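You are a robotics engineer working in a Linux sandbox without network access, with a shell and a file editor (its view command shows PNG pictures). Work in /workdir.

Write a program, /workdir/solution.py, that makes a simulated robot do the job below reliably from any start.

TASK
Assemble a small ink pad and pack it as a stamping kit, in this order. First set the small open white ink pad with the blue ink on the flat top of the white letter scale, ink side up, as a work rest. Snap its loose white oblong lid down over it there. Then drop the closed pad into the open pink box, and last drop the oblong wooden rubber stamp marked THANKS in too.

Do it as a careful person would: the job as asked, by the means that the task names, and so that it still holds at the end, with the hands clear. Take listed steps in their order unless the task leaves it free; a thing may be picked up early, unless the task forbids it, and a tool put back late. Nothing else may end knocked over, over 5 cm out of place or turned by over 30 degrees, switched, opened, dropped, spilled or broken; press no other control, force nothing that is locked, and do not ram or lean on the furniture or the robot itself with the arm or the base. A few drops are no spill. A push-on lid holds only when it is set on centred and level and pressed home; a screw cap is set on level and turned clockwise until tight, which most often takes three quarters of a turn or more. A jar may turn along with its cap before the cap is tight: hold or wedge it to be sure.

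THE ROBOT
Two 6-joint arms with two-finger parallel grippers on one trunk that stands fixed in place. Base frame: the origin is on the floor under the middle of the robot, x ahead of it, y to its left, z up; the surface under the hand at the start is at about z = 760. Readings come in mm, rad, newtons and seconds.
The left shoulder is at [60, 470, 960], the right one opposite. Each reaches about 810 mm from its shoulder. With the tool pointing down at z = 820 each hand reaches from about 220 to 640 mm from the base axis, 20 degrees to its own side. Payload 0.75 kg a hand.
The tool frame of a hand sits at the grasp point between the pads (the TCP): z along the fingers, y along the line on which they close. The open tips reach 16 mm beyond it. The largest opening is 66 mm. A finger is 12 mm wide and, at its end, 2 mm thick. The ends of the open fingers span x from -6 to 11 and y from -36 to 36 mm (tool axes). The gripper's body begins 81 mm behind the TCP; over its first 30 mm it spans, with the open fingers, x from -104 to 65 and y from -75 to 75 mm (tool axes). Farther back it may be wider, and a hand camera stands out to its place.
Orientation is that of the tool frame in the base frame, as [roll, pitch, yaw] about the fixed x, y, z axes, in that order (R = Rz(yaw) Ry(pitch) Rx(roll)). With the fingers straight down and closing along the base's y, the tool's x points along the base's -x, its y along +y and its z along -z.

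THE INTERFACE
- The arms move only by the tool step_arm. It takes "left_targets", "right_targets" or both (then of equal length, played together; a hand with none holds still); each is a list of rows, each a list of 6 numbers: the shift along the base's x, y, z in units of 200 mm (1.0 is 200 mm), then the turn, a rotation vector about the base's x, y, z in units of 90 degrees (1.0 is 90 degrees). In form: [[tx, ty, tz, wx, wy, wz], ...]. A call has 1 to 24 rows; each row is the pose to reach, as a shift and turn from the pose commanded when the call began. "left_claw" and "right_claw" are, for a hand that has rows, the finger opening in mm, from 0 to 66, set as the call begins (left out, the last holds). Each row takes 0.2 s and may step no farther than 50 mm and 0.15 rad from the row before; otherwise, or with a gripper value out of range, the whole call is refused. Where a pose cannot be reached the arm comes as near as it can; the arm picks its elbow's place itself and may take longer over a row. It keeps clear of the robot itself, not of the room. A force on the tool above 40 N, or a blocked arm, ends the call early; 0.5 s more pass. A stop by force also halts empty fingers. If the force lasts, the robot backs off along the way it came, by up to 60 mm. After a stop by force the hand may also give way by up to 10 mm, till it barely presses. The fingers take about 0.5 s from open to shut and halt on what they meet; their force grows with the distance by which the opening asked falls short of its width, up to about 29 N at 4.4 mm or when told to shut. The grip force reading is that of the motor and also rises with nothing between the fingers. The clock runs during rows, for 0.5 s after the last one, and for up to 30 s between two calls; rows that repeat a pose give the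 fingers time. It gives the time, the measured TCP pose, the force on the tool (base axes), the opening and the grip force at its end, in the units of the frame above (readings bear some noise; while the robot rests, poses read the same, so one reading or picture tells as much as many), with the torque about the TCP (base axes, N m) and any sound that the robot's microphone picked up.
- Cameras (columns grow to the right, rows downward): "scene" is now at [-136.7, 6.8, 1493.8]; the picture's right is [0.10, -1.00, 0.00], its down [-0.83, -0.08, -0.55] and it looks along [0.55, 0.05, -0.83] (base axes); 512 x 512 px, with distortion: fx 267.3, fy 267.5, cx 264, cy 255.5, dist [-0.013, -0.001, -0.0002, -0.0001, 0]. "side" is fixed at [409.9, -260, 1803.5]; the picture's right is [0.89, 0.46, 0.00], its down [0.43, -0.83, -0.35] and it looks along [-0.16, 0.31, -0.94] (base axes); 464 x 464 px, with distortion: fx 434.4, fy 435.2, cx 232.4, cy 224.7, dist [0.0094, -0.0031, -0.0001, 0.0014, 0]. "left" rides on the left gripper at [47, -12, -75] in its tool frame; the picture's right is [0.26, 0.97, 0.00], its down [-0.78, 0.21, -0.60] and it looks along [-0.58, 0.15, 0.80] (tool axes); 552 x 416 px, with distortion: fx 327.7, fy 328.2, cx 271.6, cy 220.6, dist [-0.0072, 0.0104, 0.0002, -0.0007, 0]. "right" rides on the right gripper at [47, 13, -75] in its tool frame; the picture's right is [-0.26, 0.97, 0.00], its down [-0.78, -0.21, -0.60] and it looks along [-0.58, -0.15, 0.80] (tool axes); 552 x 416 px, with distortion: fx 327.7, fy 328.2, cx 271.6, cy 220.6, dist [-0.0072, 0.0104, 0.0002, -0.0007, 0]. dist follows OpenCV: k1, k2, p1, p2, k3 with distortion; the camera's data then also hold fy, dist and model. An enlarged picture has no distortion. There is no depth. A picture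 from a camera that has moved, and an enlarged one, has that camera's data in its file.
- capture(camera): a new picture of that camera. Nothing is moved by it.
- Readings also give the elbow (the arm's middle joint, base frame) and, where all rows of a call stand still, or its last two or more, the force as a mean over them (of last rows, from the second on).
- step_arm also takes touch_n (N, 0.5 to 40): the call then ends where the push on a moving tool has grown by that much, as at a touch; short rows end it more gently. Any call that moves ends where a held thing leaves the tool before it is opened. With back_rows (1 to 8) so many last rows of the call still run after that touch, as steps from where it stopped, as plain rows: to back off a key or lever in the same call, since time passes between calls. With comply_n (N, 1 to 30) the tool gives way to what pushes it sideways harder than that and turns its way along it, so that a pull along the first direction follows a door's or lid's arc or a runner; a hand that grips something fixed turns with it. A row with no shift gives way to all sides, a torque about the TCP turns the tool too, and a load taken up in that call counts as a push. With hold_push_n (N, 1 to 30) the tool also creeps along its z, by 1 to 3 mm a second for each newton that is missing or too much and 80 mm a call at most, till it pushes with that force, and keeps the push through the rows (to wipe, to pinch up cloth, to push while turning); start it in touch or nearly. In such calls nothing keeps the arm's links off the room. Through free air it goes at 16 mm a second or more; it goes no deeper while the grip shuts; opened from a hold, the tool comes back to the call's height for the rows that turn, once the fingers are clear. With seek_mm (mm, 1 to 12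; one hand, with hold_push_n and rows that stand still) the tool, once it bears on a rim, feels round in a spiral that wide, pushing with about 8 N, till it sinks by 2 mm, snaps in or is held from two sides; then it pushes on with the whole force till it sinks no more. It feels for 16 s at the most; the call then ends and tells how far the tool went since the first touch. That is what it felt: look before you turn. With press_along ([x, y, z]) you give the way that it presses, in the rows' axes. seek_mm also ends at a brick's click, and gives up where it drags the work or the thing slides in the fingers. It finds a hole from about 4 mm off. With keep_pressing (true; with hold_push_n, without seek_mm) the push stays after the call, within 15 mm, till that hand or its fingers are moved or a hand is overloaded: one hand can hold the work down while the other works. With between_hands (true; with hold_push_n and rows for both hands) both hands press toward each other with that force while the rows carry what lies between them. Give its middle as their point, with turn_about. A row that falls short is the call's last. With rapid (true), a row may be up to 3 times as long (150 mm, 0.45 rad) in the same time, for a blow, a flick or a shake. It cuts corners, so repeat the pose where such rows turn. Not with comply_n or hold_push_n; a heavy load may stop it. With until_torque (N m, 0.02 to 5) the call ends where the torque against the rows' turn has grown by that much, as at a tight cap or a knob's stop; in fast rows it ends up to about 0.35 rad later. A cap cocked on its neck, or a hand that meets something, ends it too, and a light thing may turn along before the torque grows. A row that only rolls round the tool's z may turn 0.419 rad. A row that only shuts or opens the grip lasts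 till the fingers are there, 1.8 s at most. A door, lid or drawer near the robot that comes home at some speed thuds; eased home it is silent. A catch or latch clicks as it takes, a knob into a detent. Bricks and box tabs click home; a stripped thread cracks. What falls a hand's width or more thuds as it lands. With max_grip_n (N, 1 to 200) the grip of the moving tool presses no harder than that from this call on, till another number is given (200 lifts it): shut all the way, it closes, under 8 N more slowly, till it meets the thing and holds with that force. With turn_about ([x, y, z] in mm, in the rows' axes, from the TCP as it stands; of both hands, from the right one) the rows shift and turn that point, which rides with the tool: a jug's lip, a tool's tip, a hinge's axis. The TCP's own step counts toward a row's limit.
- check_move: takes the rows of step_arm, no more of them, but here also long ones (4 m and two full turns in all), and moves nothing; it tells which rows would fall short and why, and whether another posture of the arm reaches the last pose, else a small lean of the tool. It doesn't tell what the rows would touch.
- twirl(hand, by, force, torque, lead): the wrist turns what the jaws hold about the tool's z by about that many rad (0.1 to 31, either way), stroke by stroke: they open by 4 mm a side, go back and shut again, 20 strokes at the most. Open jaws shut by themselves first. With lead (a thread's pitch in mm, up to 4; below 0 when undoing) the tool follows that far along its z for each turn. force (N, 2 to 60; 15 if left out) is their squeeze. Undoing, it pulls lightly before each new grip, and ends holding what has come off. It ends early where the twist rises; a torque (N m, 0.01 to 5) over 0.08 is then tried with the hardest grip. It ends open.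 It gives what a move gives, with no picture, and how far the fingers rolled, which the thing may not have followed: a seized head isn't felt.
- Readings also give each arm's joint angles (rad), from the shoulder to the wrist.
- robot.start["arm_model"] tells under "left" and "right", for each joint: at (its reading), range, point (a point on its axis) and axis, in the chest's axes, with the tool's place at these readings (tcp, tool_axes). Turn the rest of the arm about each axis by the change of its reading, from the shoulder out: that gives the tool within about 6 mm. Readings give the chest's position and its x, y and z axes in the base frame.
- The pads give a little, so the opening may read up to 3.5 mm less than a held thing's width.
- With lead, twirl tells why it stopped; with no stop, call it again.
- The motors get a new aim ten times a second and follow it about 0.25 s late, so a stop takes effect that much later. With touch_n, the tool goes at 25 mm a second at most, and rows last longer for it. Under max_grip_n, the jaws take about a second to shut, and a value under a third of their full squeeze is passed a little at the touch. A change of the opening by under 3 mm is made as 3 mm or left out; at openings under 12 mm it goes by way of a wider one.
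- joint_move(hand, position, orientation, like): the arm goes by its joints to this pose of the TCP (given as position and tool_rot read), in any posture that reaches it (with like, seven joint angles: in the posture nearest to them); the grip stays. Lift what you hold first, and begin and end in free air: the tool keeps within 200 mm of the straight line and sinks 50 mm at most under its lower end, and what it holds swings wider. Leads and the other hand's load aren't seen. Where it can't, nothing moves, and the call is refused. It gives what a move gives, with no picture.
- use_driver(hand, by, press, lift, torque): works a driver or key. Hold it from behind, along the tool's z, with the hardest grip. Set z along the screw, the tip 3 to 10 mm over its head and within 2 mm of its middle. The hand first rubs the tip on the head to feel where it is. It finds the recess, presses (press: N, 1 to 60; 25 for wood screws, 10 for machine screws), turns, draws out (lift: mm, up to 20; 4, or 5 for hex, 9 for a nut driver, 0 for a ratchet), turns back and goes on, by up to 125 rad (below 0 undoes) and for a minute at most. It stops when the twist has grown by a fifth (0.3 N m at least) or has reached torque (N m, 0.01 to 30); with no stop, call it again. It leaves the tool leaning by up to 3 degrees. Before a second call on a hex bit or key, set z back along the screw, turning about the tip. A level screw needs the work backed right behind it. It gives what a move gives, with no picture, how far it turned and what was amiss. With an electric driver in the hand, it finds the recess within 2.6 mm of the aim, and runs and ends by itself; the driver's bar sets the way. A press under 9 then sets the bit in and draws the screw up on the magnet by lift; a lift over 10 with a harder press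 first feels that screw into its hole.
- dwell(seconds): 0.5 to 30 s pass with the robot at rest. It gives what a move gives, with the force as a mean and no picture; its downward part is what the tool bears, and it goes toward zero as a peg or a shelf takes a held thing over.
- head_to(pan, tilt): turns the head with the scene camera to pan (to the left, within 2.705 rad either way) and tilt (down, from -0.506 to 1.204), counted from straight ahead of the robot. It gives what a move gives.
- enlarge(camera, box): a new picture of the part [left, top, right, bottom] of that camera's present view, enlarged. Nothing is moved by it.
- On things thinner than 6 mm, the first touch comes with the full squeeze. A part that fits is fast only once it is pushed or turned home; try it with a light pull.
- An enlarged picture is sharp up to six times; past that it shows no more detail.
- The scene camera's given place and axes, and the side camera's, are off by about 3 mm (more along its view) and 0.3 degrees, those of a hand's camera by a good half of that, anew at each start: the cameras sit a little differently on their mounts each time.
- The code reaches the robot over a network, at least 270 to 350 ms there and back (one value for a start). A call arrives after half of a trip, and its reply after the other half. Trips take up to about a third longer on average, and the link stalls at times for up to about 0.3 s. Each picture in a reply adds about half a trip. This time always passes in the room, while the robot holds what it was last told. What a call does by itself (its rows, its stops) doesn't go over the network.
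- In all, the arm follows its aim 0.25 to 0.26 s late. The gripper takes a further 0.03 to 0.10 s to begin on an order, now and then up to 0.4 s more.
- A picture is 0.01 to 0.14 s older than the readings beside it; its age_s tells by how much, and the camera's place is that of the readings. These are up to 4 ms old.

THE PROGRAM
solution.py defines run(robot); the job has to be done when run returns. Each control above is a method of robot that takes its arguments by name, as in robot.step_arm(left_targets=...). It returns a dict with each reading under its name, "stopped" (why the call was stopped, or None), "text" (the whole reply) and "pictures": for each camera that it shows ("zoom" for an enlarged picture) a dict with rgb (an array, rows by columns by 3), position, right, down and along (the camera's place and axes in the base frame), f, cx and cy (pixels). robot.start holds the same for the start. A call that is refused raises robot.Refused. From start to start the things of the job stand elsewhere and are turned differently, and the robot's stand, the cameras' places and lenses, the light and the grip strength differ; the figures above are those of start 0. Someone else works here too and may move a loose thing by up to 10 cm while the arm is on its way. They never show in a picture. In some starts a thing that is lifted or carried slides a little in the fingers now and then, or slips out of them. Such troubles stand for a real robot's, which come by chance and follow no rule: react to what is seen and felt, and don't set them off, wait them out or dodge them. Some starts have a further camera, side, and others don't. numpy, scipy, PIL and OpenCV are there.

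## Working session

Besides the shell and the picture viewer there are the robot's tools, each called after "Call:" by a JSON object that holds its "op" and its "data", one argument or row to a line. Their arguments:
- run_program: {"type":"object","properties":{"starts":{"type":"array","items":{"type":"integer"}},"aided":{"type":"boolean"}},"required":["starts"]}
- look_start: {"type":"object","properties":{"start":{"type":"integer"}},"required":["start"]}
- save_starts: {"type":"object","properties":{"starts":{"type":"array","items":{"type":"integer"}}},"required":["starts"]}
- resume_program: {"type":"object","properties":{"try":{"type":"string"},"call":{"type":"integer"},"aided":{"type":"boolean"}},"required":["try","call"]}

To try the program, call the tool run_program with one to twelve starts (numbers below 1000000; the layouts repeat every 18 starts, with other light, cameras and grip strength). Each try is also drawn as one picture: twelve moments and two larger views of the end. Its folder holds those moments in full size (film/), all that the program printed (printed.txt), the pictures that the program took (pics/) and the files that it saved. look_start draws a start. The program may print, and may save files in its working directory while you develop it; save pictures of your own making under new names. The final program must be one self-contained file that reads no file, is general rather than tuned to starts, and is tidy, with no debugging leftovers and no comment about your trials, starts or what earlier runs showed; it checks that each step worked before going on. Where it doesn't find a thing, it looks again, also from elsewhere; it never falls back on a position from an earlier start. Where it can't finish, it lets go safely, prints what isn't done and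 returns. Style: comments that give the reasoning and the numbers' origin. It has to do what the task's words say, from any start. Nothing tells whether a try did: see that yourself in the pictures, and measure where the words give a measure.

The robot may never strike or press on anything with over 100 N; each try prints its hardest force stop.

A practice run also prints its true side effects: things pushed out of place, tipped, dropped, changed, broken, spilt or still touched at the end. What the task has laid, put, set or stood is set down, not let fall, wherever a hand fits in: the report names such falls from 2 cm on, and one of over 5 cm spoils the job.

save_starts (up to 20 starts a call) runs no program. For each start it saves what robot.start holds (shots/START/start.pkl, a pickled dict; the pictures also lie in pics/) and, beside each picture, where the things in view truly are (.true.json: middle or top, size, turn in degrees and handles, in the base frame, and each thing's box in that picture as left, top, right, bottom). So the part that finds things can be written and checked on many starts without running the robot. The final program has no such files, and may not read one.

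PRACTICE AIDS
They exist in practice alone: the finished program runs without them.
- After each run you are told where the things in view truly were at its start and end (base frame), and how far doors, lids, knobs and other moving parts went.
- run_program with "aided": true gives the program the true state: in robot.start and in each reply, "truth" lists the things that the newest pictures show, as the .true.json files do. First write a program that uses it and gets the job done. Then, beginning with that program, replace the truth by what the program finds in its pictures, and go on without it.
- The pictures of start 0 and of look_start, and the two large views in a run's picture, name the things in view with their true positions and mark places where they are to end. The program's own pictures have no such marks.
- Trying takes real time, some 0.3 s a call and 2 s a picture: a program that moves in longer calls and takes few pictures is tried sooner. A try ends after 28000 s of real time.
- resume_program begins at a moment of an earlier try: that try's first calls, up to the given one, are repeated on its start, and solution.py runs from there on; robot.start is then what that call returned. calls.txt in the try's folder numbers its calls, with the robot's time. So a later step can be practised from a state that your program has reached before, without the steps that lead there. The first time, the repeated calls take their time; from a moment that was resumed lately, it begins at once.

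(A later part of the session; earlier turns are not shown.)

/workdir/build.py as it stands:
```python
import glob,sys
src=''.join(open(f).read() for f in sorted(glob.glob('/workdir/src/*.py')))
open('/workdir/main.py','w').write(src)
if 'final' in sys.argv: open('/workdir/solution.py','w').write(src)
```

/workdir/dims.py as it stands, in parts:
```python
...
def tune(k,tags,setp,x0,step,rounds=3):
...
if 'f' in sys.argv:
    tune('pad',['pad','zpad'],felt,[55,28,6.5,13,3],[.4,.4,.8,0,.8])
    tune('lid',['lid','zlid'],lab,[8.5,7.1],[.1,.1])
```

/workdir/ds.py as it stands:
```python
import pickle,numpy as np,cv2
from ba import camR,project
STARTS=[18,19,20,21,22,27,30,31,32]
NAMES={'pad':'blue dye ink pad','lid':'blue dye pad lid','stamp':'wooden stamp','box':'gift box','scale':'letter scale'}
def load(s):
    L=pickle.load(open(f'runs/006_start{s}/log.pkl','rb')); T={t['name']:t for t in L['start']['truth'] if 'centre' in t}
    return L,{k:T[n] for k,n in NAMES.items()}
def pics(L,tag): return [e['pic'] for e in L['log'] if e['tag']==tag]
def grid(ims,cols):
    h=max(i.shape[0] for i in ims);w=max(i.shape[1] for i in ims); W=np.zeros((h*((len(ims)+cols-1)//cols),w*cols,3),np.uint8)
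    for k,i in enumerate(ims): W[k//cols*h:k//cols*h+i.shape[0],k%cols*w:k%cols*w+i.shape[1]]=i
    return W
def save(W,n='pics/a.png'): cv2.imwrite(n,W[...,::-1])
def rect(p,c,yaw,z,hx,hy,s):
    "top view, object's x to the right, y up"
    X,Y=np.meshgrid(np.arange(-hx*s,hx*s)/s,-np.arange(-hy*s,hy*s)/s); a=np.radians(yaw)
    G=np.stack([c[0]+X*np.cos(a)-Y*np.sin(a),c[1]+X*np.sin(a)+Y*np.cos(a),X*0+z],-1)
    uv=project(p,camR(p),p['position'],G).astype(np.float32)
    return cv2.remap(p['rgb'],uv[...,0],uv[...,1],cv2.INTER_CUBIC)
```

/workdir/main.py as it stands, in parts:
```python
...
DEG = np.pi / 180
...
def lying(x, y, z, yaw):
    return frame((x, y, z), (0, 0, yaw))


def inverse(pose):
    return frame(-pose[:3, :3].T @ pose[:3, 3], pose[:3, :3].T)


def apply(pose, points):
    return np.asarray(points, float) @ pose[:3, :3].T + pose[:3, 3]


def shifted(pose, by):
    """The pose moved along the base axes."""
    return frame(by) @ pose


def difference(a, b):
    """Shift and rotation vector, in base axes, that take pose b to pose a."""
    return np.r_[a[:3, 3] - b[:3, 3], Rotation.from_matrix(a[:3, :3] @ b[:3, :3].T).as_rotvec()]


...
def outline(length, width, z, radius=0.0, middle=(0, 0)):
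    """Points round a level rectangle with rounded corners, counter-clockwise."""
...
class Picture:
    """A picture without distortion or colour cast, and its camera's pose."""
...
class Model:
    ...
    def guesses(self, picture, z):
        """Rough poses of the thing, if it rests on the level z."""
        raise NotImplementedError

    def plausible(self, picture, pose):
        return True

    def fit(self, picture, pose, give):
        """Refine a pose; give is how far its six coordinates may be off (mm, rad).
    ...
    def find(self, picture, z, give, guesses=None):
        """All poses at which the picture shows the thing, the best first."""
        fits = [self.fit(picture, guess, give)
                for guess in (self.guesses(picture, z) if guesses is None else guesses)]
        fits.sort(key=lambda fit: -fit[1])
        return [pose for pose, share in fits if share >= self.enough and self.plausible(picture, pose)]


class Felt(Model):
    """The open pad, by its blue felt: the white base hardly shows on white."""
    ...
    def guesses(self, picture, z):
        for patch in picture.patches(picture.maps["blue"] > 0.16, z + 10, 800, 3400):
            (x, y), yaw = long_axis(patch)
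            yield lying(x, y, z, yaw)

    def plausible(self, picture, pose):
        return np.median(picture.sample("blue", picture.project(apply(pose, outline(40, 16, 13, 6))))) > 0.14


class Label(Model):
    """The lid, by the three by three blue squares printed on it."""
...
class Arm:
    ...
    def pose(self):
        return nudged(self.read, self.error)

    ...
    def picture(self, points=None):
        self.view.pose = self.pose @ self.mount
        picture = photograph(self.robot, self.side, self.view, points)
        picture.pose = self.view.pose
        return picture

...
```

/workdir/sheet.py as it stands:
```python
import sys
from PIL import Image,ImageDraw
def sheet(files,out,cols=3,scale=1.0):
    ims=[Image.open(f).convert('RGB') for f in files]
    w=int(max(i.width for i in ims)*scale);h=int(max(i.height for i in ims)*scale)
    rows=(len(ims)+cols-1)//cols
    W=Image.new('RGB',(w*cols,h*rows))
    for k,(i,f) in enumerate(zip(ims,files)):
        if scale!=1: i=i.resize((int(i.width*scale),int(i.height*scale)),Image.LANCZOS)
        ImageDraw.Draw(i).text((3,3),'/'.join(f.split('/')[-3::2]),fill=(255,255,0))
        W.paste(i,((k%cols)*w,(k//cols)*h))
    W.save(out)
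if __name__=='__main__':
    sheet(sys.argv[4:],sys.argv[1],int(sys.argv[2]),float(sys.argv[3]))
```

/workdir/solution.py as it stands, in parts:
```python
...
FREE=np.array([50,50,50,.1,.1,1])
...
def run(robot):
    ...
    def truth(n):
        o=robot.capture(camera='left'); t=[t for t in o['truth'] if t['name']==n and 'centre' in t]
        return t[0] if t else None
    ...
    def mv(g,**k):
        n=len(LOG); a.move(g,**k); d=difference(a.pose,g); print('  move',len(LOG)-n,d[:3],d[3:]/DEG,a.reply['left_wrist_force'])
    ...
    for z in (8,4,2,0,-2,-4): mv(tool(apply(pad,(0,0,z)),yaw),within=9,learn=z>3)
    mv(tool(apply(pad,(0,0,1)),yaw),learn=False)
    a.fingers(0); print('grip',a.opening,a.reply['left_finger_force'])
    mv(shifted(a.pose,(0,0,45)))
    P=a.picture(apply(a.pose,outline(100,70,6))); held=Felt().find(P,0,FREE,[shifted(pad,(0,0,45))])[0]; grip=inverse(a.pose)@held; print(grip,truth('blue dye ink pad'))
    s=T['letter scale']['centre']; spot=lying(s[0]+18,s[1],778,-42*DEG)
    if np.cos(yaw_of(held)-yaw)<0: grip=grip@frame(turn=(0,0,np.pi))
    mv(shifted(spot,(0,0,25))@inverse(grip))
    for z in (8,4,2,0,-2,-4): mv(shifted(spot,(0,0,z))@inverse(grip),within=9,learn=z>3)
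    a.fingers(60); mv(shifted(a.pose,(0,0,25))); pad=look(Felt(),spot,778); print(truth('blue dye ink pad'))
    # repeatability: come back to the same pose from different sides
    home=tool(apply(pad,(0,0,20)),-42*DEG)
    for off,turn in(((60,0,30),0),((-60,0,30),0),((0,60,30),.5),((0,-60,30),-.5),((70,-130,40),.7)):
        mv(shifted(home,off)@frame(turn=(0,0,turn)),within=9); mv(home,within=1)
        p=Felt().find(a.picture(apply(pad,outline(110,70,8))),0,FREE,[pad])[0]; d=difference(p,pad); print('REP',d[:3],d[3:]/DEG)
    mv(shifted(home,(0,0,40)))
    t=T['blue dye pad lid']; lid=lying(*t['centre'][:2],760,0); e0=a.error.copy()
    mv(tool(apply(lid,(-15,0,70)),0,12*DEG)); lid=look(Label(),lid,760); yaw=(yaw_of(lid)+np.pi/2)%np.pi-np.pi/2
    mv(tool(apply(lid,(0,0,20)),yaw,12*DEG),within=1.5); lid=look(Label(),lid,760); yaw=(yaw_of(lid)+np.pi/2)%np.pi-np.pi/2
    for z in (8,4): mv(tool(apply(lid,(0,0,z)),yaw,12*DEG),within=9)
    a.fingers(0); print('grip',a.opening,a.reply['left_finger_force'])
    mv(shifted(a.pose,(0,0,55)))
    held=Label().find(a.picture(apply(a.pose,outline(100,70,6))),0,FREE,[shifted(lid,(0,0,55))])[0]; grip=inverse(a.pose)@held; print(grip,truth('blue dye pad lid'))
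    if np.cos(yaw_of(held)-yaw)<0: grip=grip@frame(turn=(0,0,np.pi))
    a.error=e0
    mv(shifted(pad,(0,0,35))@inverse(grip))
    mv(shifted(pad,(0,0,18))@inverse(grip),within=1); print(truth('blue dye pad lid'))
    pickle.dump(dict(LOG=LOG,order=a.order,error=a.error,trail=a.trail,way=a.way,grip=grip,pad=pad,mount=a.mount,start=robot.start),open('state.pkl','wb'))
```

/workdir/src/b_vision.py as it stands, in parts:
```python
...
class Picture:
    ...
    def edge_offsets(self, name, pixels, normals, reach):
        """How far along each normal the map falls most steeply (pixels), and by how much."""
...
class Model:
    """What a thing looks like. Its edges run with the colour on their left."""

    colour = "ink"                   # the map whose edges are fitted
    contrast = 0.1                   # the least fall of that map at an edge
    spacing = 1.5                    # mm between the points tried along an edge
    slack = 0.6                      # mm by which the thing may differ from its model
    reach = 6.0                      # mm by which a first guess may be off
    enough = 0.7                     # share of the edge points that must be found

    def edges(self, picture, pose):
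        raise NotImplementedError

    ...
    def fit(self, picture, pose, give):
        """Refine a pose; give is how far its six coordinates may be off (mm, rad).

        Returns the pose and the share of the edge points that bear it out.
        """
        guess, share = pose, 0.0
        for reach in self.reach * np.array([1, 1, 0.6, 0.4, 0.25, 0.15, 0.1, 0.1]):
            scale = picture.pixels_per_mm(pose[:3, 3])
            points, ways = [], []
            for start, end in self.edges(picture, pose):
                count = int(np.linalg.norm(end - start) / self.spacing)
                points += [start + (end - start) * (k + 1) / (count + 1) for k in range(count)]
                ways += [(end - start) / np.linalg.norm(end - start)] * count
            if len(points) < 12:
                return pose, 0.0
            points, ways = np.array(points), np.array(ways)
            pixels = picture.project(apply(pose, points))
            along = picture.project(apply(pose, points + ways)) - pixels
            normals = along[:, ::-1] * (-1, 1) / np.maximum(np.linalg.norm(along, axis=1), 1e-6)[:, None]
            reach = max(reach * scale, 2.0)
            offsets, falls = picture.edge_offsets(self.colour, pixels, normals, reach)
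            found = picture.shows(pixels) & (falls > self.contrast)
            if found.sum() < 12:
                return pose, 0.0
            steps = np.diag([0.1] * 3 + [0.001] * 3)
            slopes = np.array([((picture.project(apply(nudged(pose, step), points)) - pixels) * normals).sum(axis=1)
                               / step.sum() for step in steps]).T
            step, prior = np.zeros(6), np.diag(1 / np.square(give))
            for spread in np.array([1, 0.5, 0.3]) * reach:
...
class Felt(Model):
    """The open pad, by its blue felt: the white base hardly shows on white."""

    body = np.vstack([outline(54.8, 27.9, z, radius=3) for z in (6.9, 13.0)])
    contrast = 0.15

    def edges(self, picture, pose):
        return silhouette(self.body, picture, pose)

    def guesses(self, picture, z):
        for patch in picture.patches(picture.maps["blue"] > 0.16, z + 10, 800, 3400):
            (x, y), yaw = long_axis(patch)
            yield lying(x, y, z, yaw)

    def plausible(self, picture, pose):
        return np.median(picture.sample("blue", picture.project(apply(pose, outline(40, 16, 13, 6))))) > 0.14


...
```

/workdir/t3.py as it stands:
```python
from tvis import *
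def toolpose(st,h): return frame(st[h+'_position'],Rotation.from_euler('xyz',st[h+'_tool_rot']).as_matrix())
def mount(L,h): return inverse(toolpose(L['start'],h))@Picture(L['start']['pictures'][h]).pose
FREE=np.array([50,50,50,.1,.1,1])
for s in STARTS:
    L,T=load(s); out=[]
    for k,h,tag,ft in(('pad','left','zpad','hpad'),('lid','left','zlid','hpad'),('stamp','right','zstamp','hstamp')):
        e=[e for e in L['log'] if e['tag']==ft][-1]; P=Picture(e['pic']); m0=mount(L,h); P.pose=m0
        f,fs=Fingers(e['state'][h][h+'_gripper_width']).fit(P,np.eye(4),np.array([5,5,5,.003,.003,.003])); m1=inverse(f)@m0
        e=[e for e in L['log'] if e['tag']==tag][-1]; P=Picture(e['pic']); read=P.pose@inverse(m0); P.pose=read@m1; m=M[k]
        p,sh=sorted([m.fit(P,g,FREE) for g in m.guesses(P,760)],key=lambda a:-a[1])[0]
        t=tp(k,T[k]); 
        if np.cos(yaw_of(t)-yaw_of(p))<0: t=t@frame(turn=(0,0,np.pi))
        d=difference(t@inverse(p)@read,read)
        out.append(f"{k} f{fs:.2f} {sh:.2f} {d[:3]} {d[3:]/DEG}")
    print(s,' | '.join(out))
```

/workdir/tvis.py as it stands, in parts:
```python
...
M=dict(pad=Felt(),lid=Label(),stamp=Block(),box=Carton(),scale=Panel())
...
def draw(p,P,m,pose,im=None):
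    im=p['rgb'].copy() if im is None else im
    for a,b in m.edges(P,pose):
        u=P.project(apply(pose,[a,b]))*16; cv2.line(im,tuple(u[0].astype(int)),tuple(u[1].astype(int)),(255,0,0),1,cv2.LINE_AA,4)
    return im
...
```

Call:
{"op": "run_program", "data": {
  "starts": [18],
  "aided": true
}}

```text
start 18: the program crashed; ended at 77 s after 47 calls; force stops 0; side effects: none; picture: runs/008_start18/film.png
truly, at the start (base frame, mm): blue dye ink pad middle [345.0, 450.0, 767.0], turned -101.0 degrees; letter scale pan top [388.0, 170.0, 778.0], turned -90.0 degrees; gift box top [378.0, -95.0, 764.0], turned -136.0 degrees; wooden stamp middle [376.0, -282.0, 772.0], turned 102.0 degrees; gift box middle [378.0, -95.0, 808.0], turned -136.0 degrees; letter scale middle [370.0, 170.0, 769.0], turned -90.0 degrees; letter scale tare button middle [284.0, 115.0, 779.0], slid to -0.0 (shut 0.0, open 2.0); blue dye pad lid middle [460.0, 40.0, 766.0], turned -90.0 degrees; leaf folder flap middle [657.0, 239.0, 769.0], turned to -0.0 degrees (shut 0.0, open 178.0); pink dye pad lid middle [589.0, -207.0, 778.0], turned -66.0 degrees; leaf embossing folder middle [657.0, 239.0, 767.0], turned -59.0 degrees; pink dye ink pad middle [589.0, -207.0, 773.0], turned -66.0 degrees; orange card flap middle [635.0, -75.0, 768.0], turned to -0.0 degrees (shut 0.0, open 178.0)
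truly, at the end (base frame, mm): blue dye ink pad middle [392.0, 166.0, 785.0], turned -131.0 degrees; letter scale pan top [388.0, 170.0, 778.0], turned -90.0 degrees; gift box top [378.0, -95.0, 764.0], turned -136.0 degrees; wooden stamp middle [376.0, -282.0, 772.0], turned 102.0 degrees; letter scale middle [370.0, 170.0, 769.0], turned -90.0 degrees; letter scale tare button middle [284.0, 115.0, 779.0], slid to -0.0 (shut 0.0, open 2.0); blue dye pad lid middle [460.0, 40.0, 766.0], turned -90.0 degrees; gift box middle [378.0, -95.0, 808.0], turned -136.0 degrees; leaf folder flap middle [657.0, 239.0, 769.0], turned to -0.0 degrees (shut 0.0, open 178.0); leaf embossing folder middle [657.0, 239.0, 767.0], turned -59.0 degrees; flower folder flap middle [689.0, 204.0, 774.0], turned to -0.0 degrees (shut 0.0, open 178.0); flower embossing folder middle [689.0, 204.0, 772.0], turned -68.0 degrees; dragonfly greeting card front middle [696.0, 49.0, 771.0], turned to -0.0 degrees (shut 0.0, open 178.0); dragonfly greeting card middle [696.0, 49.0, 769.0], turned -85.0 degrees; leaf folder sleeve middle [684.0, 255.0, 768.0], turned -59.0 degrees; orange card flap middle [635.0, -75.0, 768.0], turned to -0.0 degrees (shut 0.0, open 178.0)
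truly, parts that move: letter scale tare button slides from 0 (shut) to 2 (open) mm: -0 at the start, -0 to -0 on the way, -0 at the end; leaf folder flap turns from 0 (shut) to 178 (open) degrees: -0 at the start, -0 to -0 on the way, -0 at the end; orange card flap turns from 0 (shut) to 178 (open) degrees: -0 at the start, -0 to -0 on the way, -0 at the end; peach card blank front turns from 0 (shut) to 178 (open) degrees: 2.4 at the start, 2.4 to 2.4 on the way, 2.4 at the end; top paper chest drawer slides from 0 (shut) to 495 (open) mm: 0 at the start, 0 to 0 on the way, 0 at the end; second paper chest drawer slides from 0 (shut) to 495 (open) mm: 0 at the start, 0 to 0 on the way, 0 at the end; flower folder flap turns from 0 (shut) to 178 (open) degrees: -0 at the start, -0 to -0 on the way, -0 at the end; dragonfly greeting card front turns from 0 (shut) to 178 (open) degrees: -0 at the start, -0 to -0 on the way, -0 at the end
.0, 450.0, 812.0], 'size': [39.0, 67.0, 13.0], 'yaw': -101.0, 'tilt': 0, 'foot_top_z': [805.0, 819.0]}
  move 1 [-0.01  0.36 -0.55] [-0.11  0.04 -0.09] [-8.8, 9.2, 2.0]
  move 1 [-0.01  1.16 -0.75] [-0.06 -0.33 -0.2 ] [5.6, -5.4, 8.0]
  move 1 [ 1.09 -0.34  3.35] [-0.22 -0.32  0.09] [-10.4, 10.6, 7.4]
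  move 1 [ 1.49 -0.94  4.95] [-0.3  -0.33 -0.08] [-6.2, 5.9, 11.9]
  move 1 [ 1.79 -1.34  6.75] [-0.46 -0.34  0.03] [-5.2, 6.9, 15.9]
  move 1 [ 1.89 -1.64  8.65] [-0.46 -0.34  0.03] [-8.4, 8.1, 17.3]
  move 1 [ 2.09 -1.84 10.65] [-0.54 -0.43 -0.08] [-5.9, 6.5, 21.1]
  move 1 [ 0.  -0.6 -0.6] [ 0.39  0.26 -0.01] [-0.7, 0.4, -8.0]
look [393.46 170.78 778.  ] -42.55 err [-0.72  3.75  0.1 ] [-2.67  0.46  0.06]
{'name': 'blue dye ink pad', 'centre': [392.0, 166.0, 785.0], 'size': [39.0, 67.0, 13.0], 'yaw': -131.0, 'tilt': 0, 'foot_top_z': [778.0, 791.0]}
  move 1 [-1.68  0.41 -6.6 ] [ 0.3   0.7  -0.26] [-14.7, 10.8, -0.2]
  move 3 [ 0.02 -0.69  0.2 ] [-0.15 -0.05 -0.17] [-1.1, 1.5, 3.2]
REP [-0.09 -0.08  0.44] [ 0.19 -0.16 -0.07]
  move 1 [0.72 0.61 1.2 ] [-0.17 -0.33 -0.04] [4.9, -4.1, -5.3]
  move 2 [-0.28 -0.79 -0.2 ] [ 0.12  0.26 -0.01] [-10.8, 9.9, 1.5]
REP [ 0.07 -0.09  0.56] [ 0.05 -0.05 -0.09]
  move 1 [ 1.02 -1.69  0.1 ] [ 0.02 -0.28 -0.11] [11.2, -10.8, -4.3]
  move 1 [-0.48  0.31 -0.  ] [-0.11 -0.   -0.06] [-10.3, 9.9, 1.8]
REP [-0.07  0.02  0.47] [-0.03 -0.04 -0.05]
  move 1 [-0.38  0.61 -1.  ] [-0.06  0.13  0.02] [-8.3, 10.4, 1.1]
  move 2 [0.32 0.71 0.5 ] [ 0.06 -0.07 -0.  ] [11.5, -12.0, -4.1]
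REP [ 0.09 -0.16  0.39] [ 0.08  0.05 -0.06]
Traceback (most recent call last):
  File "solution.py", line 43, in run
    mv(shifted(home,off)@frame(turn=(0,0,turn)),within=9); mv(home,within=1)
    ~~^^^^^^^^^^^^^^^^^^^^^^^^^^^^^^^^^^^^^^^^^^^^^^^^^^^
  File "solution.py", line 23, in mv
    n=len(LOG); a.move(g,**k); d=difference(a.pose,g); print('  move',len(LOG)-n,d[:3],d[3:]/DEG,a.reply['left_wrist_force'])
                ~~~~~~^^^^^^^
  File "/workdir/main.py", line 532, in move
    for joints in self.path(goal, row_mm):
                  ~~~~~~~~~^^^^^^^^^^^^^^
  File "/workdir/main.py", line 500, in path
    raise Setback(f"the {self.side} hand cannot reach {goal[:3, 3].round()}")
main.Setback: the left hand cannot reach [466.  38. 854.]
```

```bash
cd /workdir && head -32 runs/008_start18/printed.txt | cut -c1-900
```

```text
['stopped', 'text', 'taken', 'truth', 'pictures']
  move 1 [ 0.79 -0.19  0.2 ] [-0.09  0.02  0.19] [2.1, -1.0, 6.3]
True
look [343.29 453.8  760.  ] -13.66 err [-1.98  3.53 -1.  ] [-2.38 -1.33  0.03]
  move 1 [-0.57 -0.14  0.4 ] [-0.09  0.18  0.04] [-8.0, 2.5, 6.0]
look [343.32 453.26 760.  ] -13.84 err [-1.91  3.45 -0.59] [-2.25 -1.23  0.03]
  move 1 [ 0.27 -0.07  0.11] [ 0.12 -0.15  0.06] [0.8, 0.6, 4.6]
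  move 1 [0.17 0.03 0.31] [ 0.15 -0.05 -0.05] [1.2, -0.1, 6.3]
  move 1 [ 0.17  0.13 -0.09] [-0.02 -0.01 -0.05] [1.3, -0.2, 6.0]
  move 1 [0.17 0.33 0.31] [ 0.15 -0.05 -0.17] [2.1, -1.2, 6.6]
  move 1 [0.07 0.43 1.41] [ 0.15 -0.05 -0.05] [-5.2, 0.8, 11.8]
  move 1 [0.17 0.53 3.11] [-0.32 -0.05 -0.22] [-4.1, 0.3, 18.4]
  move 1 [0.57 1.13 0.41] [ 0.08 -0.1  -0.22] [-0.1, 0.8, -9.4]
grip 37.8 32.8
  move 1 [-0.8  0.   0. ] [ 0.08 -0.13  0.12] [-1.1, -0.9, -10.3]
[[-1.    0.01  0.    3.93]
 [ 0.01  1.    0.   -0.14]
 [-0.    0.   -1.   17.57]
 [ 0.    0.    0.    1.  ]] {'name': 'blue dye ink pad', 'centre': [345.0, 450.0, 812.0], 'size': [39.0, 67.0, 13.0], 'yaw': -101.0, 'tilt': 0, 'foot_top_z': [805.0, 819.0]}
  move 1 [-0.01  0.36 -0.55] [-0.11  0.04 -0.09] [-8.8, 9.2, 2.0]
  move 1 [-0.01  1.16 -0.75] [-0.06 -0.33 -0.2 ] [5.6, -5.4, 8.0]
  move 1 [ 1.09 -0.34  3.35] [-0.22 -0.32  0.09] [-10.4, 10.6, 7.4]
  move 1 [ 1.49 -0.94  4.95] [-0.3  -0.33 -0.08] [-6.2, 5.9, 11.9]
  move 1 [ 1.79 -1.34  6.75] [-0.46 -0.34  0.03] [-5.2, 6.9, 15.9]
  move 1 [ 1.89 -1.64  8.65] [-0.46 -0.34  0.03] [-8.4, 8.1, 17.3]
  move 1 [ 2.09 -1.84 10.65] [-0.54 -0.43 -0.08] [-5.9, 6.5, 21.1]
  move 1 [ 0.  -0.6 -0.6] [ 0.39  0.26 -0.01] [-0.7, 0.4, -8.0]
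look [393.46 170.78 778.  ] -42.55 err [-0.72  3.75  0.1 ] [-2.67  0.46  0.06]
{'name': 'blue dye ink pad', 'centre': [392.0, 166.0, 785.0], 'size': [39.0, 67.0, 13.0], 'yaw': -131.0, 'tilt': 0, 'foot_top_z': [778.0, 791.0]}
  move 1 [-1.68  0.41 -6.6 ] [ 0.3   0.7  -0.26] [-14.7, 10.8, -0.2]
  move 3 [ 0.02 -0.69  0.2 ] [-0.15 -0.05 -0.17] [-1.1, 1.5, 3.2]
REP [-0.09 -0.08  0.44] [ 0.19 -0.16 -0.07]
```

```bash
cd /workdir && ls runs/008_start18/pics runs/008_start18/film | head -60; cat runs/008_start18/calls.txt | sed -n 14,32p
```

```text
runs/008_start18/film:
00_0s.png
01_9s.png
02_20s.png
03_26s.png
04_32s.png
05_38s.png
06_48s.png
07_54s.png
08_59s.png
09_64s.png
10_76s.png
11_77s.png

runs/008_start18/pics:
000_left.json
000_left.png
000_right.json
000_right.png
000_scene.json
000_scene.png
000_side.json
000_side.png
003_left.json
003_left.png
006_left.json
006_left.png
007_zoom.json
007_zoom.png
009_zoom.json
009_zoom.png
022_zoom.json
022_zoom.png
023_left.json
023_left.png
037_zoom.json
037_zoom.png
038_left.json
038_left.png
045_zoom.json
045_zoom.png
050_zoom.json
050_zoom.png
054_zoom.json
054_zoom.png
059_zoom.json
059_zoom.png
14 20.8 s step_arm
15 22.1 s step_arm
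16 23.8 s step_arm
17 25.7 s step_arm
18 26.1 s enlarge
19 26.7 s capture
20 32.2 s step_arm
21 33.3 s step_arm
22 35.2 s step_arm
23 36.5 s step_arm
24 37.8 s step_arm
25 39.2 s step_arm
26 40.4 s step_arm
27 41.7 s step_arm
28 43.4 s step_arm
29 44.9 s step_arm
30 45.2 s enlarge
31 45.8 s capture
32 48.5 s step_arm
```

View /workdir/runs/008_start18/film.png

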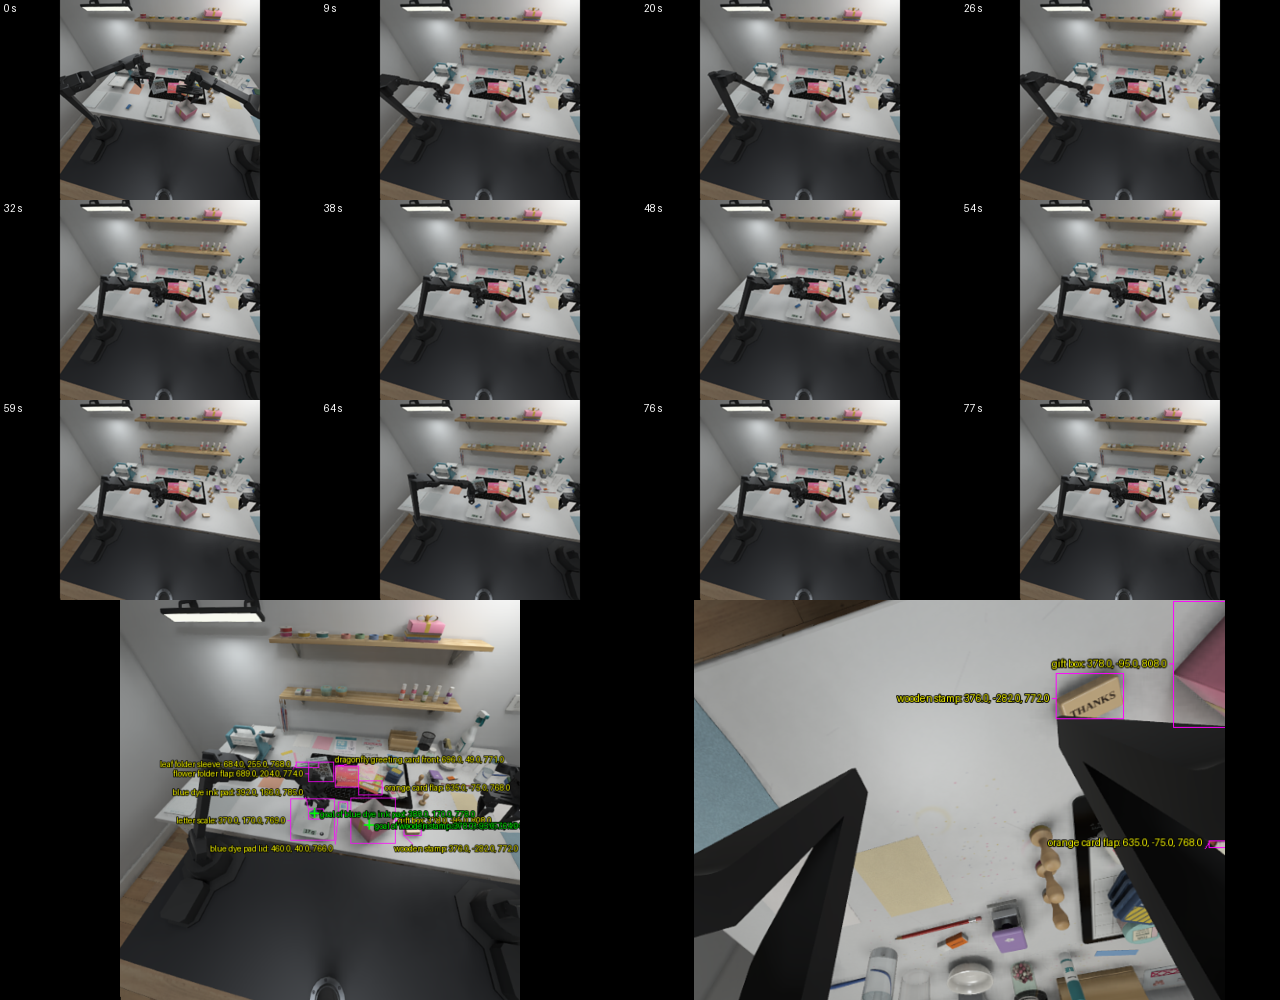

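```bash
cd /workdir && python3 - <<'E'
s=open('solution.py').read()
s=s.replace("""    for z in (8,4,2,0,-2,-4): mv(shifted(spot,(0,0,z))@inverse(grip),within=9,learn=z>3)
""","""    def inhand(m,g):
        f=m.find(a.picture(apply(a.pose,outline(100,70,6))),0,FREE,[a.pose@g])[0]; g2=inverse(a.pose)@f; d=difference(g2,g); print('INHAND',d[:3],d[3:]/DEG); return g2
    grip=inhand(Felt(),grip); print(truth('blue dye ink pad'))
    for z in (8,4,2,0,-2): mv(shifted(spot,(0,0,z))@inverse(grip),within=9,learn=z>3)
    inhand(Felt(),grip); print(truth('blue dye ink pad'))
""")
s=s.replace("(((60,0,30),0),((-60,0,30),0),((0,60,30),.5),((0,-60,30),-.5),((70,-130,40),.7))","(((50,-80,40),.7),)")
s=s.replace("    mv(shifted(pad,(0,0,18))@inverse(grip),within=1)","    grip=inhand(Label(),grip)\n    mv(shifted(pad,(0,0,18))@inverse(grip),within=1)")
open('solution.py','w').write(s)
E
```

```text
(no output)
```

Call:
{"op": "run_program", "data": {
  "starts": [18],
  "aided": true
}}

```text
start 18: the program crashed; ended at 27 s after 18 calls; force stops 0; side effects: dye blue is still touched; picture: runs/009_start18/film.png
truly, at the start (base frame, mm): blue dye ink pad middle [345.0, 450.0, 767.0], turned -101.0 degrees; letter scale pan top [388.0, 170.0, 778.0], turned -90.0 degrees; gift box top [378.0, -95.0, 764.0], turned -136.0 degrees; wooden stamp middle [376.0, -282.0, 772.0], turned 102.0 degrees; gift box middle [378.0, -95.0, 808.0], turned -136.0 degrees; letter scale middle [370.0, 170.0, 769.0], turned -90.0 degrees; letter scale tare button middle [284.0, 115.0, 779.0], slid to -0.0 (shut 0.0, open 2.0); blue dye pad lid middle [460.0, 40.0, 766.0], turned -90.0 degrees; leaf folder flap middle [657.0, 239.0, 769.0], turned to -0.0 degrees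 (shut 0.0, open 178.0); pink dye pad lid middle [589.0, -207.0, 778.0], turned -66.0 degrees; leaf embossing folder middle [657.0, 239.0, 767.0], turned -59.0 degrees; pink dye ink pad middle [589.0, -207.0, 773.0], turned -66.0 degrees; orange card flap middle [635.0, -75.0, 768.0], turned to -0.0 degrees (shut 0.0, open 178.0)
truly, at the end (base frame, mm): blue dye ink pad middle [345.0, 450.0, 812.0], turned -102.0 degrees; letter scale pan top [388.0, 170.0, 778.0], turned -90.0 degrees; gift box top [378.0, -95.0, 764.0], turned -136.0 degrees; wooden stamp middle [376.0, -282.0, 772.0], turned 102.0 degrees; clear top plate middle [382.0, 672.0, 761.0], turned -92.0 degrees; peach card blank front middle [610.0, 465.0, 764.0], turned to 2.4 degrees (shut 0.0, open 178.0); peach card blank middle [610.0, 465.0, 760.0], turned -92.0 degrees; letter scale middle [370.0, 170.0, 769.0], turned -90.0 degrees; top paper chest drawer middle [491.0, 710.0, 658.0], slid to 0.0 (shut 0.0, open 495.0); letter scale tare button middle [284.0, 115.0, 779.0], slid to -0.0 (shut 0.0, open 2.0); leaf folder flap middle [657.0, 239.0, 769.0], turned to -0.0 degrees (shut 0.0, open 178.0); leaf embossing folder middle [657.0, 239.0, 767.0], turned -59.0 degrees; yellow blending tool middle [560.0, -355.0, 796.0], turned -90.0 degrees; leaf folder sleeve middle [684.0, 255.0, 768.0], turned -59.0 degrees; white base plate middle [382.0, 853.0, 763.0], turned -89.0 degrees; gift box middle [378.0, -95.0, 808.0], turned -136.0 degrees
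truly, parts that move: letter scale tare button slides from 0 (shut) to 2 (open) mm: -0 at the start, -0 to -0 on the way, -0 at the end; leaf folder flap turns from 0 (shut) to 178 (open) degrees: -0 at the start, -0 to -0 on the way, -0 at the end; orange card flap turns from 0 (shut) to 178 (open) degrees: -0 at the start, -0 to -0 on the way, -0 at the end; peach card blank front turns from 0 (shut) to 178 (open) degrees: 2.4 at the start, 2.4 to 2.4 on the way, 2.4 at the end; top paper chest drawer slides from 0 (shut) to 495 (open) mm: 0 at the start, 0 to 0 on the way, 0 at the end; second paper chest drawer slides from 0 (shut) to 495 (open) mm: 0 at the start, 0 to 0 on the way, 0 at the end
['stopped', 'text', 'taken', 'truth', 'pictures']
  move 1 [ 0.79 -0.29  0.3 ] [-0.06 -0.16  0.31] [1.7, -0.4, 6.7]
True
look [343.37 453.41 760.  ] -13.67 err [-1.77  3.07 -0.77] [-2.06 -1.19  0.02]
  move 1 [-1.14  0.39 -0.07] [-0.08  0.28  0.05] [-7.8, 2.4, 6.0]
look [343.21 452.98 760.  ] -13.91 err [-1.72  3.26 -0.53] [-2.35 -1.1   0.03]
  move 1 [ 0.98 -0.29  0.27] [ 0.21  0.03 -0.16] [2.0, 0.9, 5.8]
  move 1 [-0.02  0.21 -0.23] [-0.09 -0.24 -0.15] [0.9, -0.4, 5.3]
  move 1 [0.18 0.21 0.37] [-0.04 -0.02 -0.22] [-9.7, 2.0, 3.7]
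  move 1 [-0.32  0.11  0.47] [ 0.09  0.24 -0.17] [-8.7, 1.8, 6.1]
  move 1 [0.68 0.11 1.47] [ 0.08 -0.05 -0.27] [5.1, 0.8, 15.4]
  move 1 [0.78 0.11 3.47] [ 0.16 -0.19 -0.27] [2.9, 0.3, 21.0]
  move 1 [-1.02  0.61 -0.53] [-0.02  0.26 -0.28] [3.8, -0.9, -9.3]
grip 37.8 32.7
  move 1 [-0.1  0.1  0.4] [ 0.03 -0.13  0.  ] [-1.6, -0.6, -10.2]
Traceback (most recent call last):
  File "solution.py", line 34, in run
    P=a.picture(apply(a.pose,outline(100,70,6))); held=Felt().find(P,0,FREE,[shifted(pad,(0,0,45))])[0]; grip=inverse(a.pose)@held; print(grip,truth('blue dye ink pad'))
                                                       ~~~~~~~~~~~~~~~~~~~~~~~~~~~~~~~~~~~~~~~~~~~~~^^^
IndexError: list index out of range
```

```bash
cd /workdir && sed -n 15,40p runs/009_start18/printed.txt | cut -c1-300
```

```text
  move 1 [-0.1  0.1  0.4] [ 0.03 -0.13  0.  ] [-1.6, -0.6, -10.2]
Traceback (most recent call last):
  File "solution.py", line 34, in run
    P=a.picture(apply(a.pose,outline(100,70,6))); held=Felt().find(P,0,FREE,[shifted(pad,(0,0,45))])[0]; grip=inverse(a.pose)@held; print(grip,truth('blue dye ink pad'))
                                                       ~~~~~~~~~~~~~~~~~~~~~~~~~~~~~~~~~~~~~~~~~~~~~^^^
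IndexError: list index out of range
```

```bash
cd /workdir && python3 sheet.py pics/a.png 3 1 runs/008_start18/pics/009_zoom.png runs/008_start18/pics/022_zoom.png runs/008_start18/pics/037_zoom.png $(ls runs/009_start18/pics/*zoom.png)
```

```text
(no output)
```

View /workdir/pics/a.png

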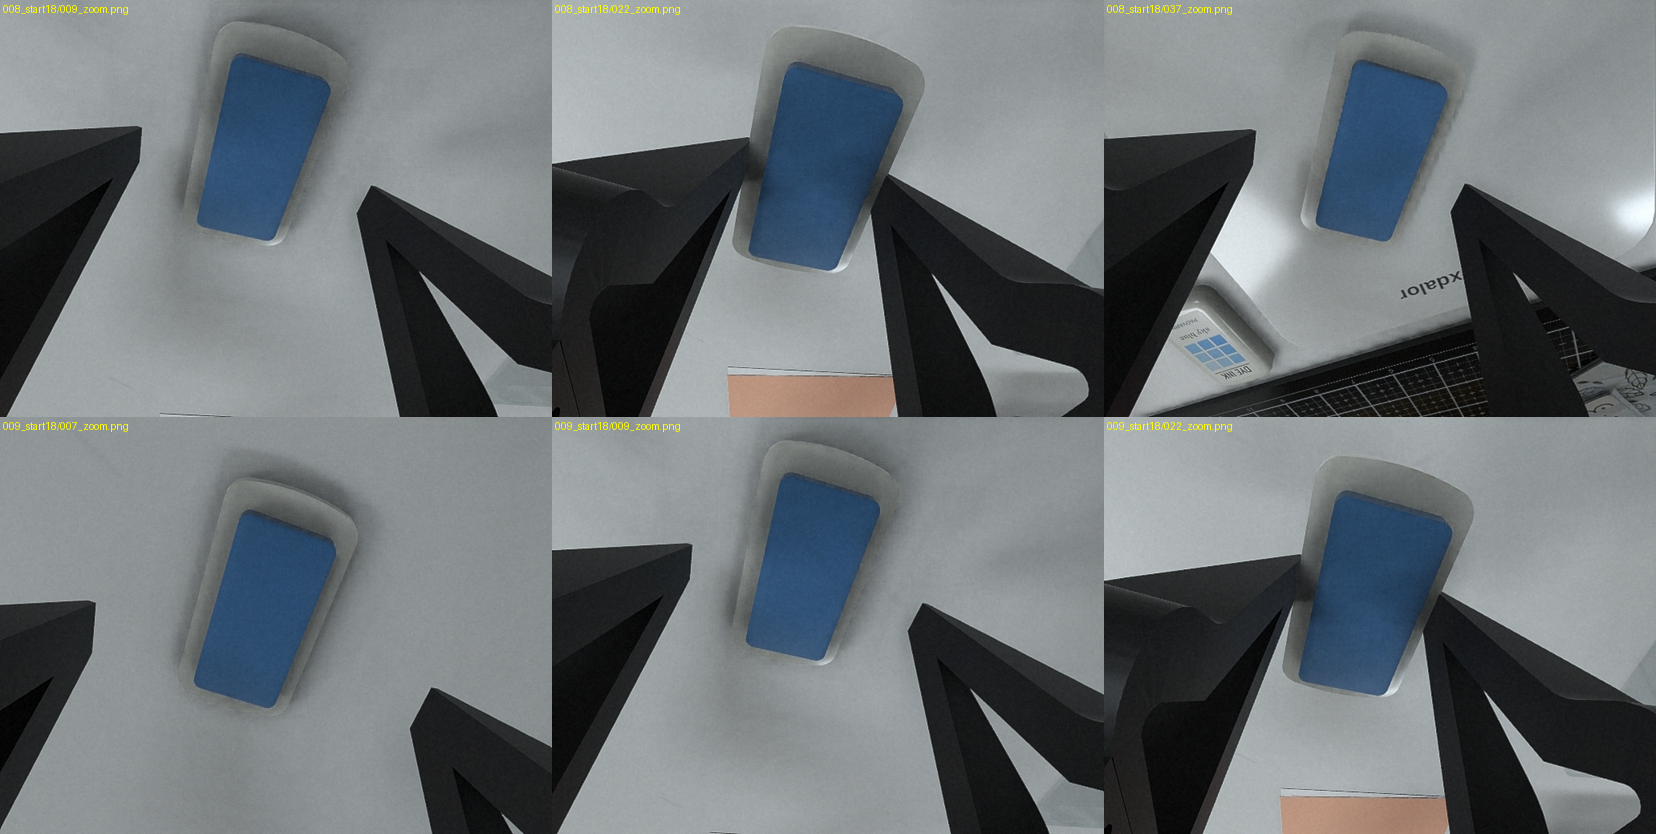

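```bash
cd /workdir && cat runs/009_start18/pics/022_zoom.json | head -c 700; cat >> ds.py <<'E'
def runpic(f):
    import json
    d=json.load(open(f[:-4]+'.json')); d=d.get('camera',d) if isinstance(d.get('camera'),dict) else d
    d['rgb']=cv2.imread(f)[...,::-1].copy(); return d
E
cat > t1.py <<'E'
from tvis import *
p=runpic('runs/009_start18/pics/022_zoom.png'); P=Picture(p); m=M['pad']; FREE=np.array([50,50,50,.1,.1,1])
ims=[]
for g in list(m.guesses(P,805))+[lying(345,453,805,-13.9*DEG)]:
    f,s=m.fit(P,g,FREE); print(g[:3,3],f[:3,3],s,m.plausible(P,f)); ims.append(draw(p,P,m,f))
ims.append(np.dstack([np.clip(P.maps['ink']*255,0,255).astype(np.uint8)]*3))
save(grid(ims,3))
E
python3 t1.py
```

```text
{"position": [299.4, 446.4, 899.0], "right": [-0.0098, 0.9991, 0.0425], "down": [0.8156, -0.0166, 0.5783], "along": [0.5785, 0.0404, -0.8147], "f": 349.0, "cx": 252.8, "cy": 235.9, "age_s": 0.025}[345.5 452.8 805. ] [341.7 453.4 809.9] 0.6785714285714286 True
[345. 453. 805.] [341.7 453.4 809.9] 0.6785714285714286 True
```

View /workdir/pics/a.png

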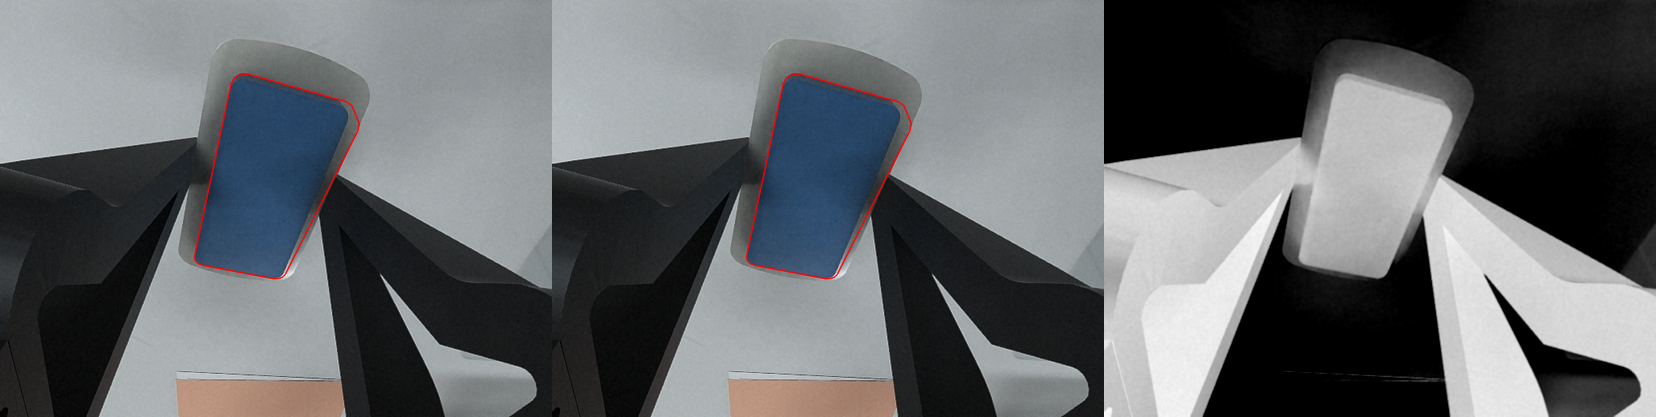

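```bash
cd /workdir && python3 - <<'E'
s=open('src/b_vision.py').read()
s=s.replace("""for z in (6.9, 13.0)])
    contrast = 0.15""","""for z in (6.9, 13.0)])
    colour, contrast = "blue", 0.1""")
open('src/b_vision.py','w').write(s)
s=open('dims.py').read()
s=s.replace("[55,28,6.5,13,3],[.4,.4,.8,0,.8]","[54.8,27.9,6.9,13,3],[.4,.4,.8,0,.8]").replace("    tune('lid'","    #tune('lid'")
open('dims.py','w').write(s)
E
python3 build.py; export OMP_NUM_THREADS=1; python3 dims.py f > o1.txt & python3 t1.py; python3 t3.py | cut -d'|' -f1; wait; cat o1.txt
```

```text
[345.5 452.8 805. ] [345.3 452.8 804. ] 0.9553571428571429 True
[345. 453. 805.] [345.3 452.8 804. ] 0.9553571428571429 True
18 pad f1.00 1.00 [ 0.4 -0.1 -0.5] [-2.  -1.4  2.8] 
19 pad f1.00 0.96 [-3.8 -3.1 -2.2] [ 4.4 -3.  -4.7] 
20 pad f0.97 0.96 [-4.2 -0.6  0.5] [-3.4 -3.3  3.6] 
21 pad f1.00 0.96 [-2.   3.3 -1.8] [-3.1 -2.3 -3.5] 
22 pad f1.00 0.96 [-3.2 -0.1 -2.2] [ 4.  -2.2  1.6] 
27 pad f0.90 0.96 [-5.   1.6 -1.7] [-1.8 -3.5  1.7] 
30 pad f1.00 0.96 [-3.2 -0.3 -2.3] [ 1.3 -6.8 -5.9] 
31 pad f0.95 1.00 [ 0.5 -4.1 -0.2] [-0.3 -1.9 -1.4] 
32 pad f0.92 0.96 [-1.9  5.  -1.3] [-5.  -1.5  1.1] 
pad [54.8 27.9  6.9 13.   3. ] 0.640818218867845
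pad [54.  27.1  6.9 13.   2.2] 0.325
pad [53.8 27.3  7.3 13.   2.6] 0.266
pad [53.9 27.4  7.5 13.   2.8] 0.252
```

```bash
cd /workdir && python3 - <<'E'
s=open('src/b_vision.py').read()
s=s.replace("""    colour, contrast = "blue", 0.1""","""    rough = "blue"                   # colour is blurred, but tells the felt from the base in shadow""")
s=s.replace("""    contrast = 0.1                   # the least""","""    rough = None                     # another map for the first, wide steps
    contrast = 0.1                   # the least""")
s=s.replace("""        for reach in self.reach * np.array([1, 1, 0.6, 0.4, 0.25, 0.15, 0.1, 0.1]):
""","""        for part in (1, 1, 0.6, 0.4, 0.25, 0.2, 0.15, 0.1, 0.1):
""")
s=s.replace("""            reach = max(reach * scale, 2.0)
            offsets, falls = picture.edge_offsets(self.colour, pixels, normals, reach)""","""            reach = max(part * self.reach * scale, 2.0)
            colour = self.rough if self.rough and part > 0.3 else self.colour
            offsets, falls = picture.edge_offsets(colour, pixels, normals, reach)""")
open('src/b_vision.py','w').write(s)
E
python3 build.py; export OMP_NUM_THREADS=1; python3 t1.py; python3 t3.py | cut -d'|' -f1
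```

```text
[345.5 452.8 805. ] [344.5 452.9 804.5] 0.9375 True
[345. 453. 805.] [344.5 452.9 804.5] 0.9375 True
18 pad f1.00 1.00 [ 0.6 -0.1 -0.9] [-2.  -1.4  2.8] 
19 pad f1.00 1.00 [ 0.2  0.5 -1.3] [ 1.8 -0.1 -4.6] 
20 pad f0.97 1.00 [-0.1 -4.2  0.3] [-1. -1.  4.] 
21 pad f1.00 1.00 [-0.5 -1.9 -0.9] [ 0.5 -1.1 -3.3] 
22 pad f1.00 1.00 [ 1.   2.7 -1.8] [2.2 0.9 1.7] 
27 pad f0.90 1.00 [ 0.2  0.2 -0.9] [-0.7  0.1  1.9] 
30 pad f1.00 1.00 [ 1.6 -3.  -1.4] [ 3.1 -3.4 -5.9] 
31 pad f0.95 1.00 [ 0.7 -3.9 -0.7] [-0.4 -1.9 -1.4] 
32 pad f0.92 1.00 [-1.2 -0.7 -0.5] [-0.9 -1.3  1.4] 
```

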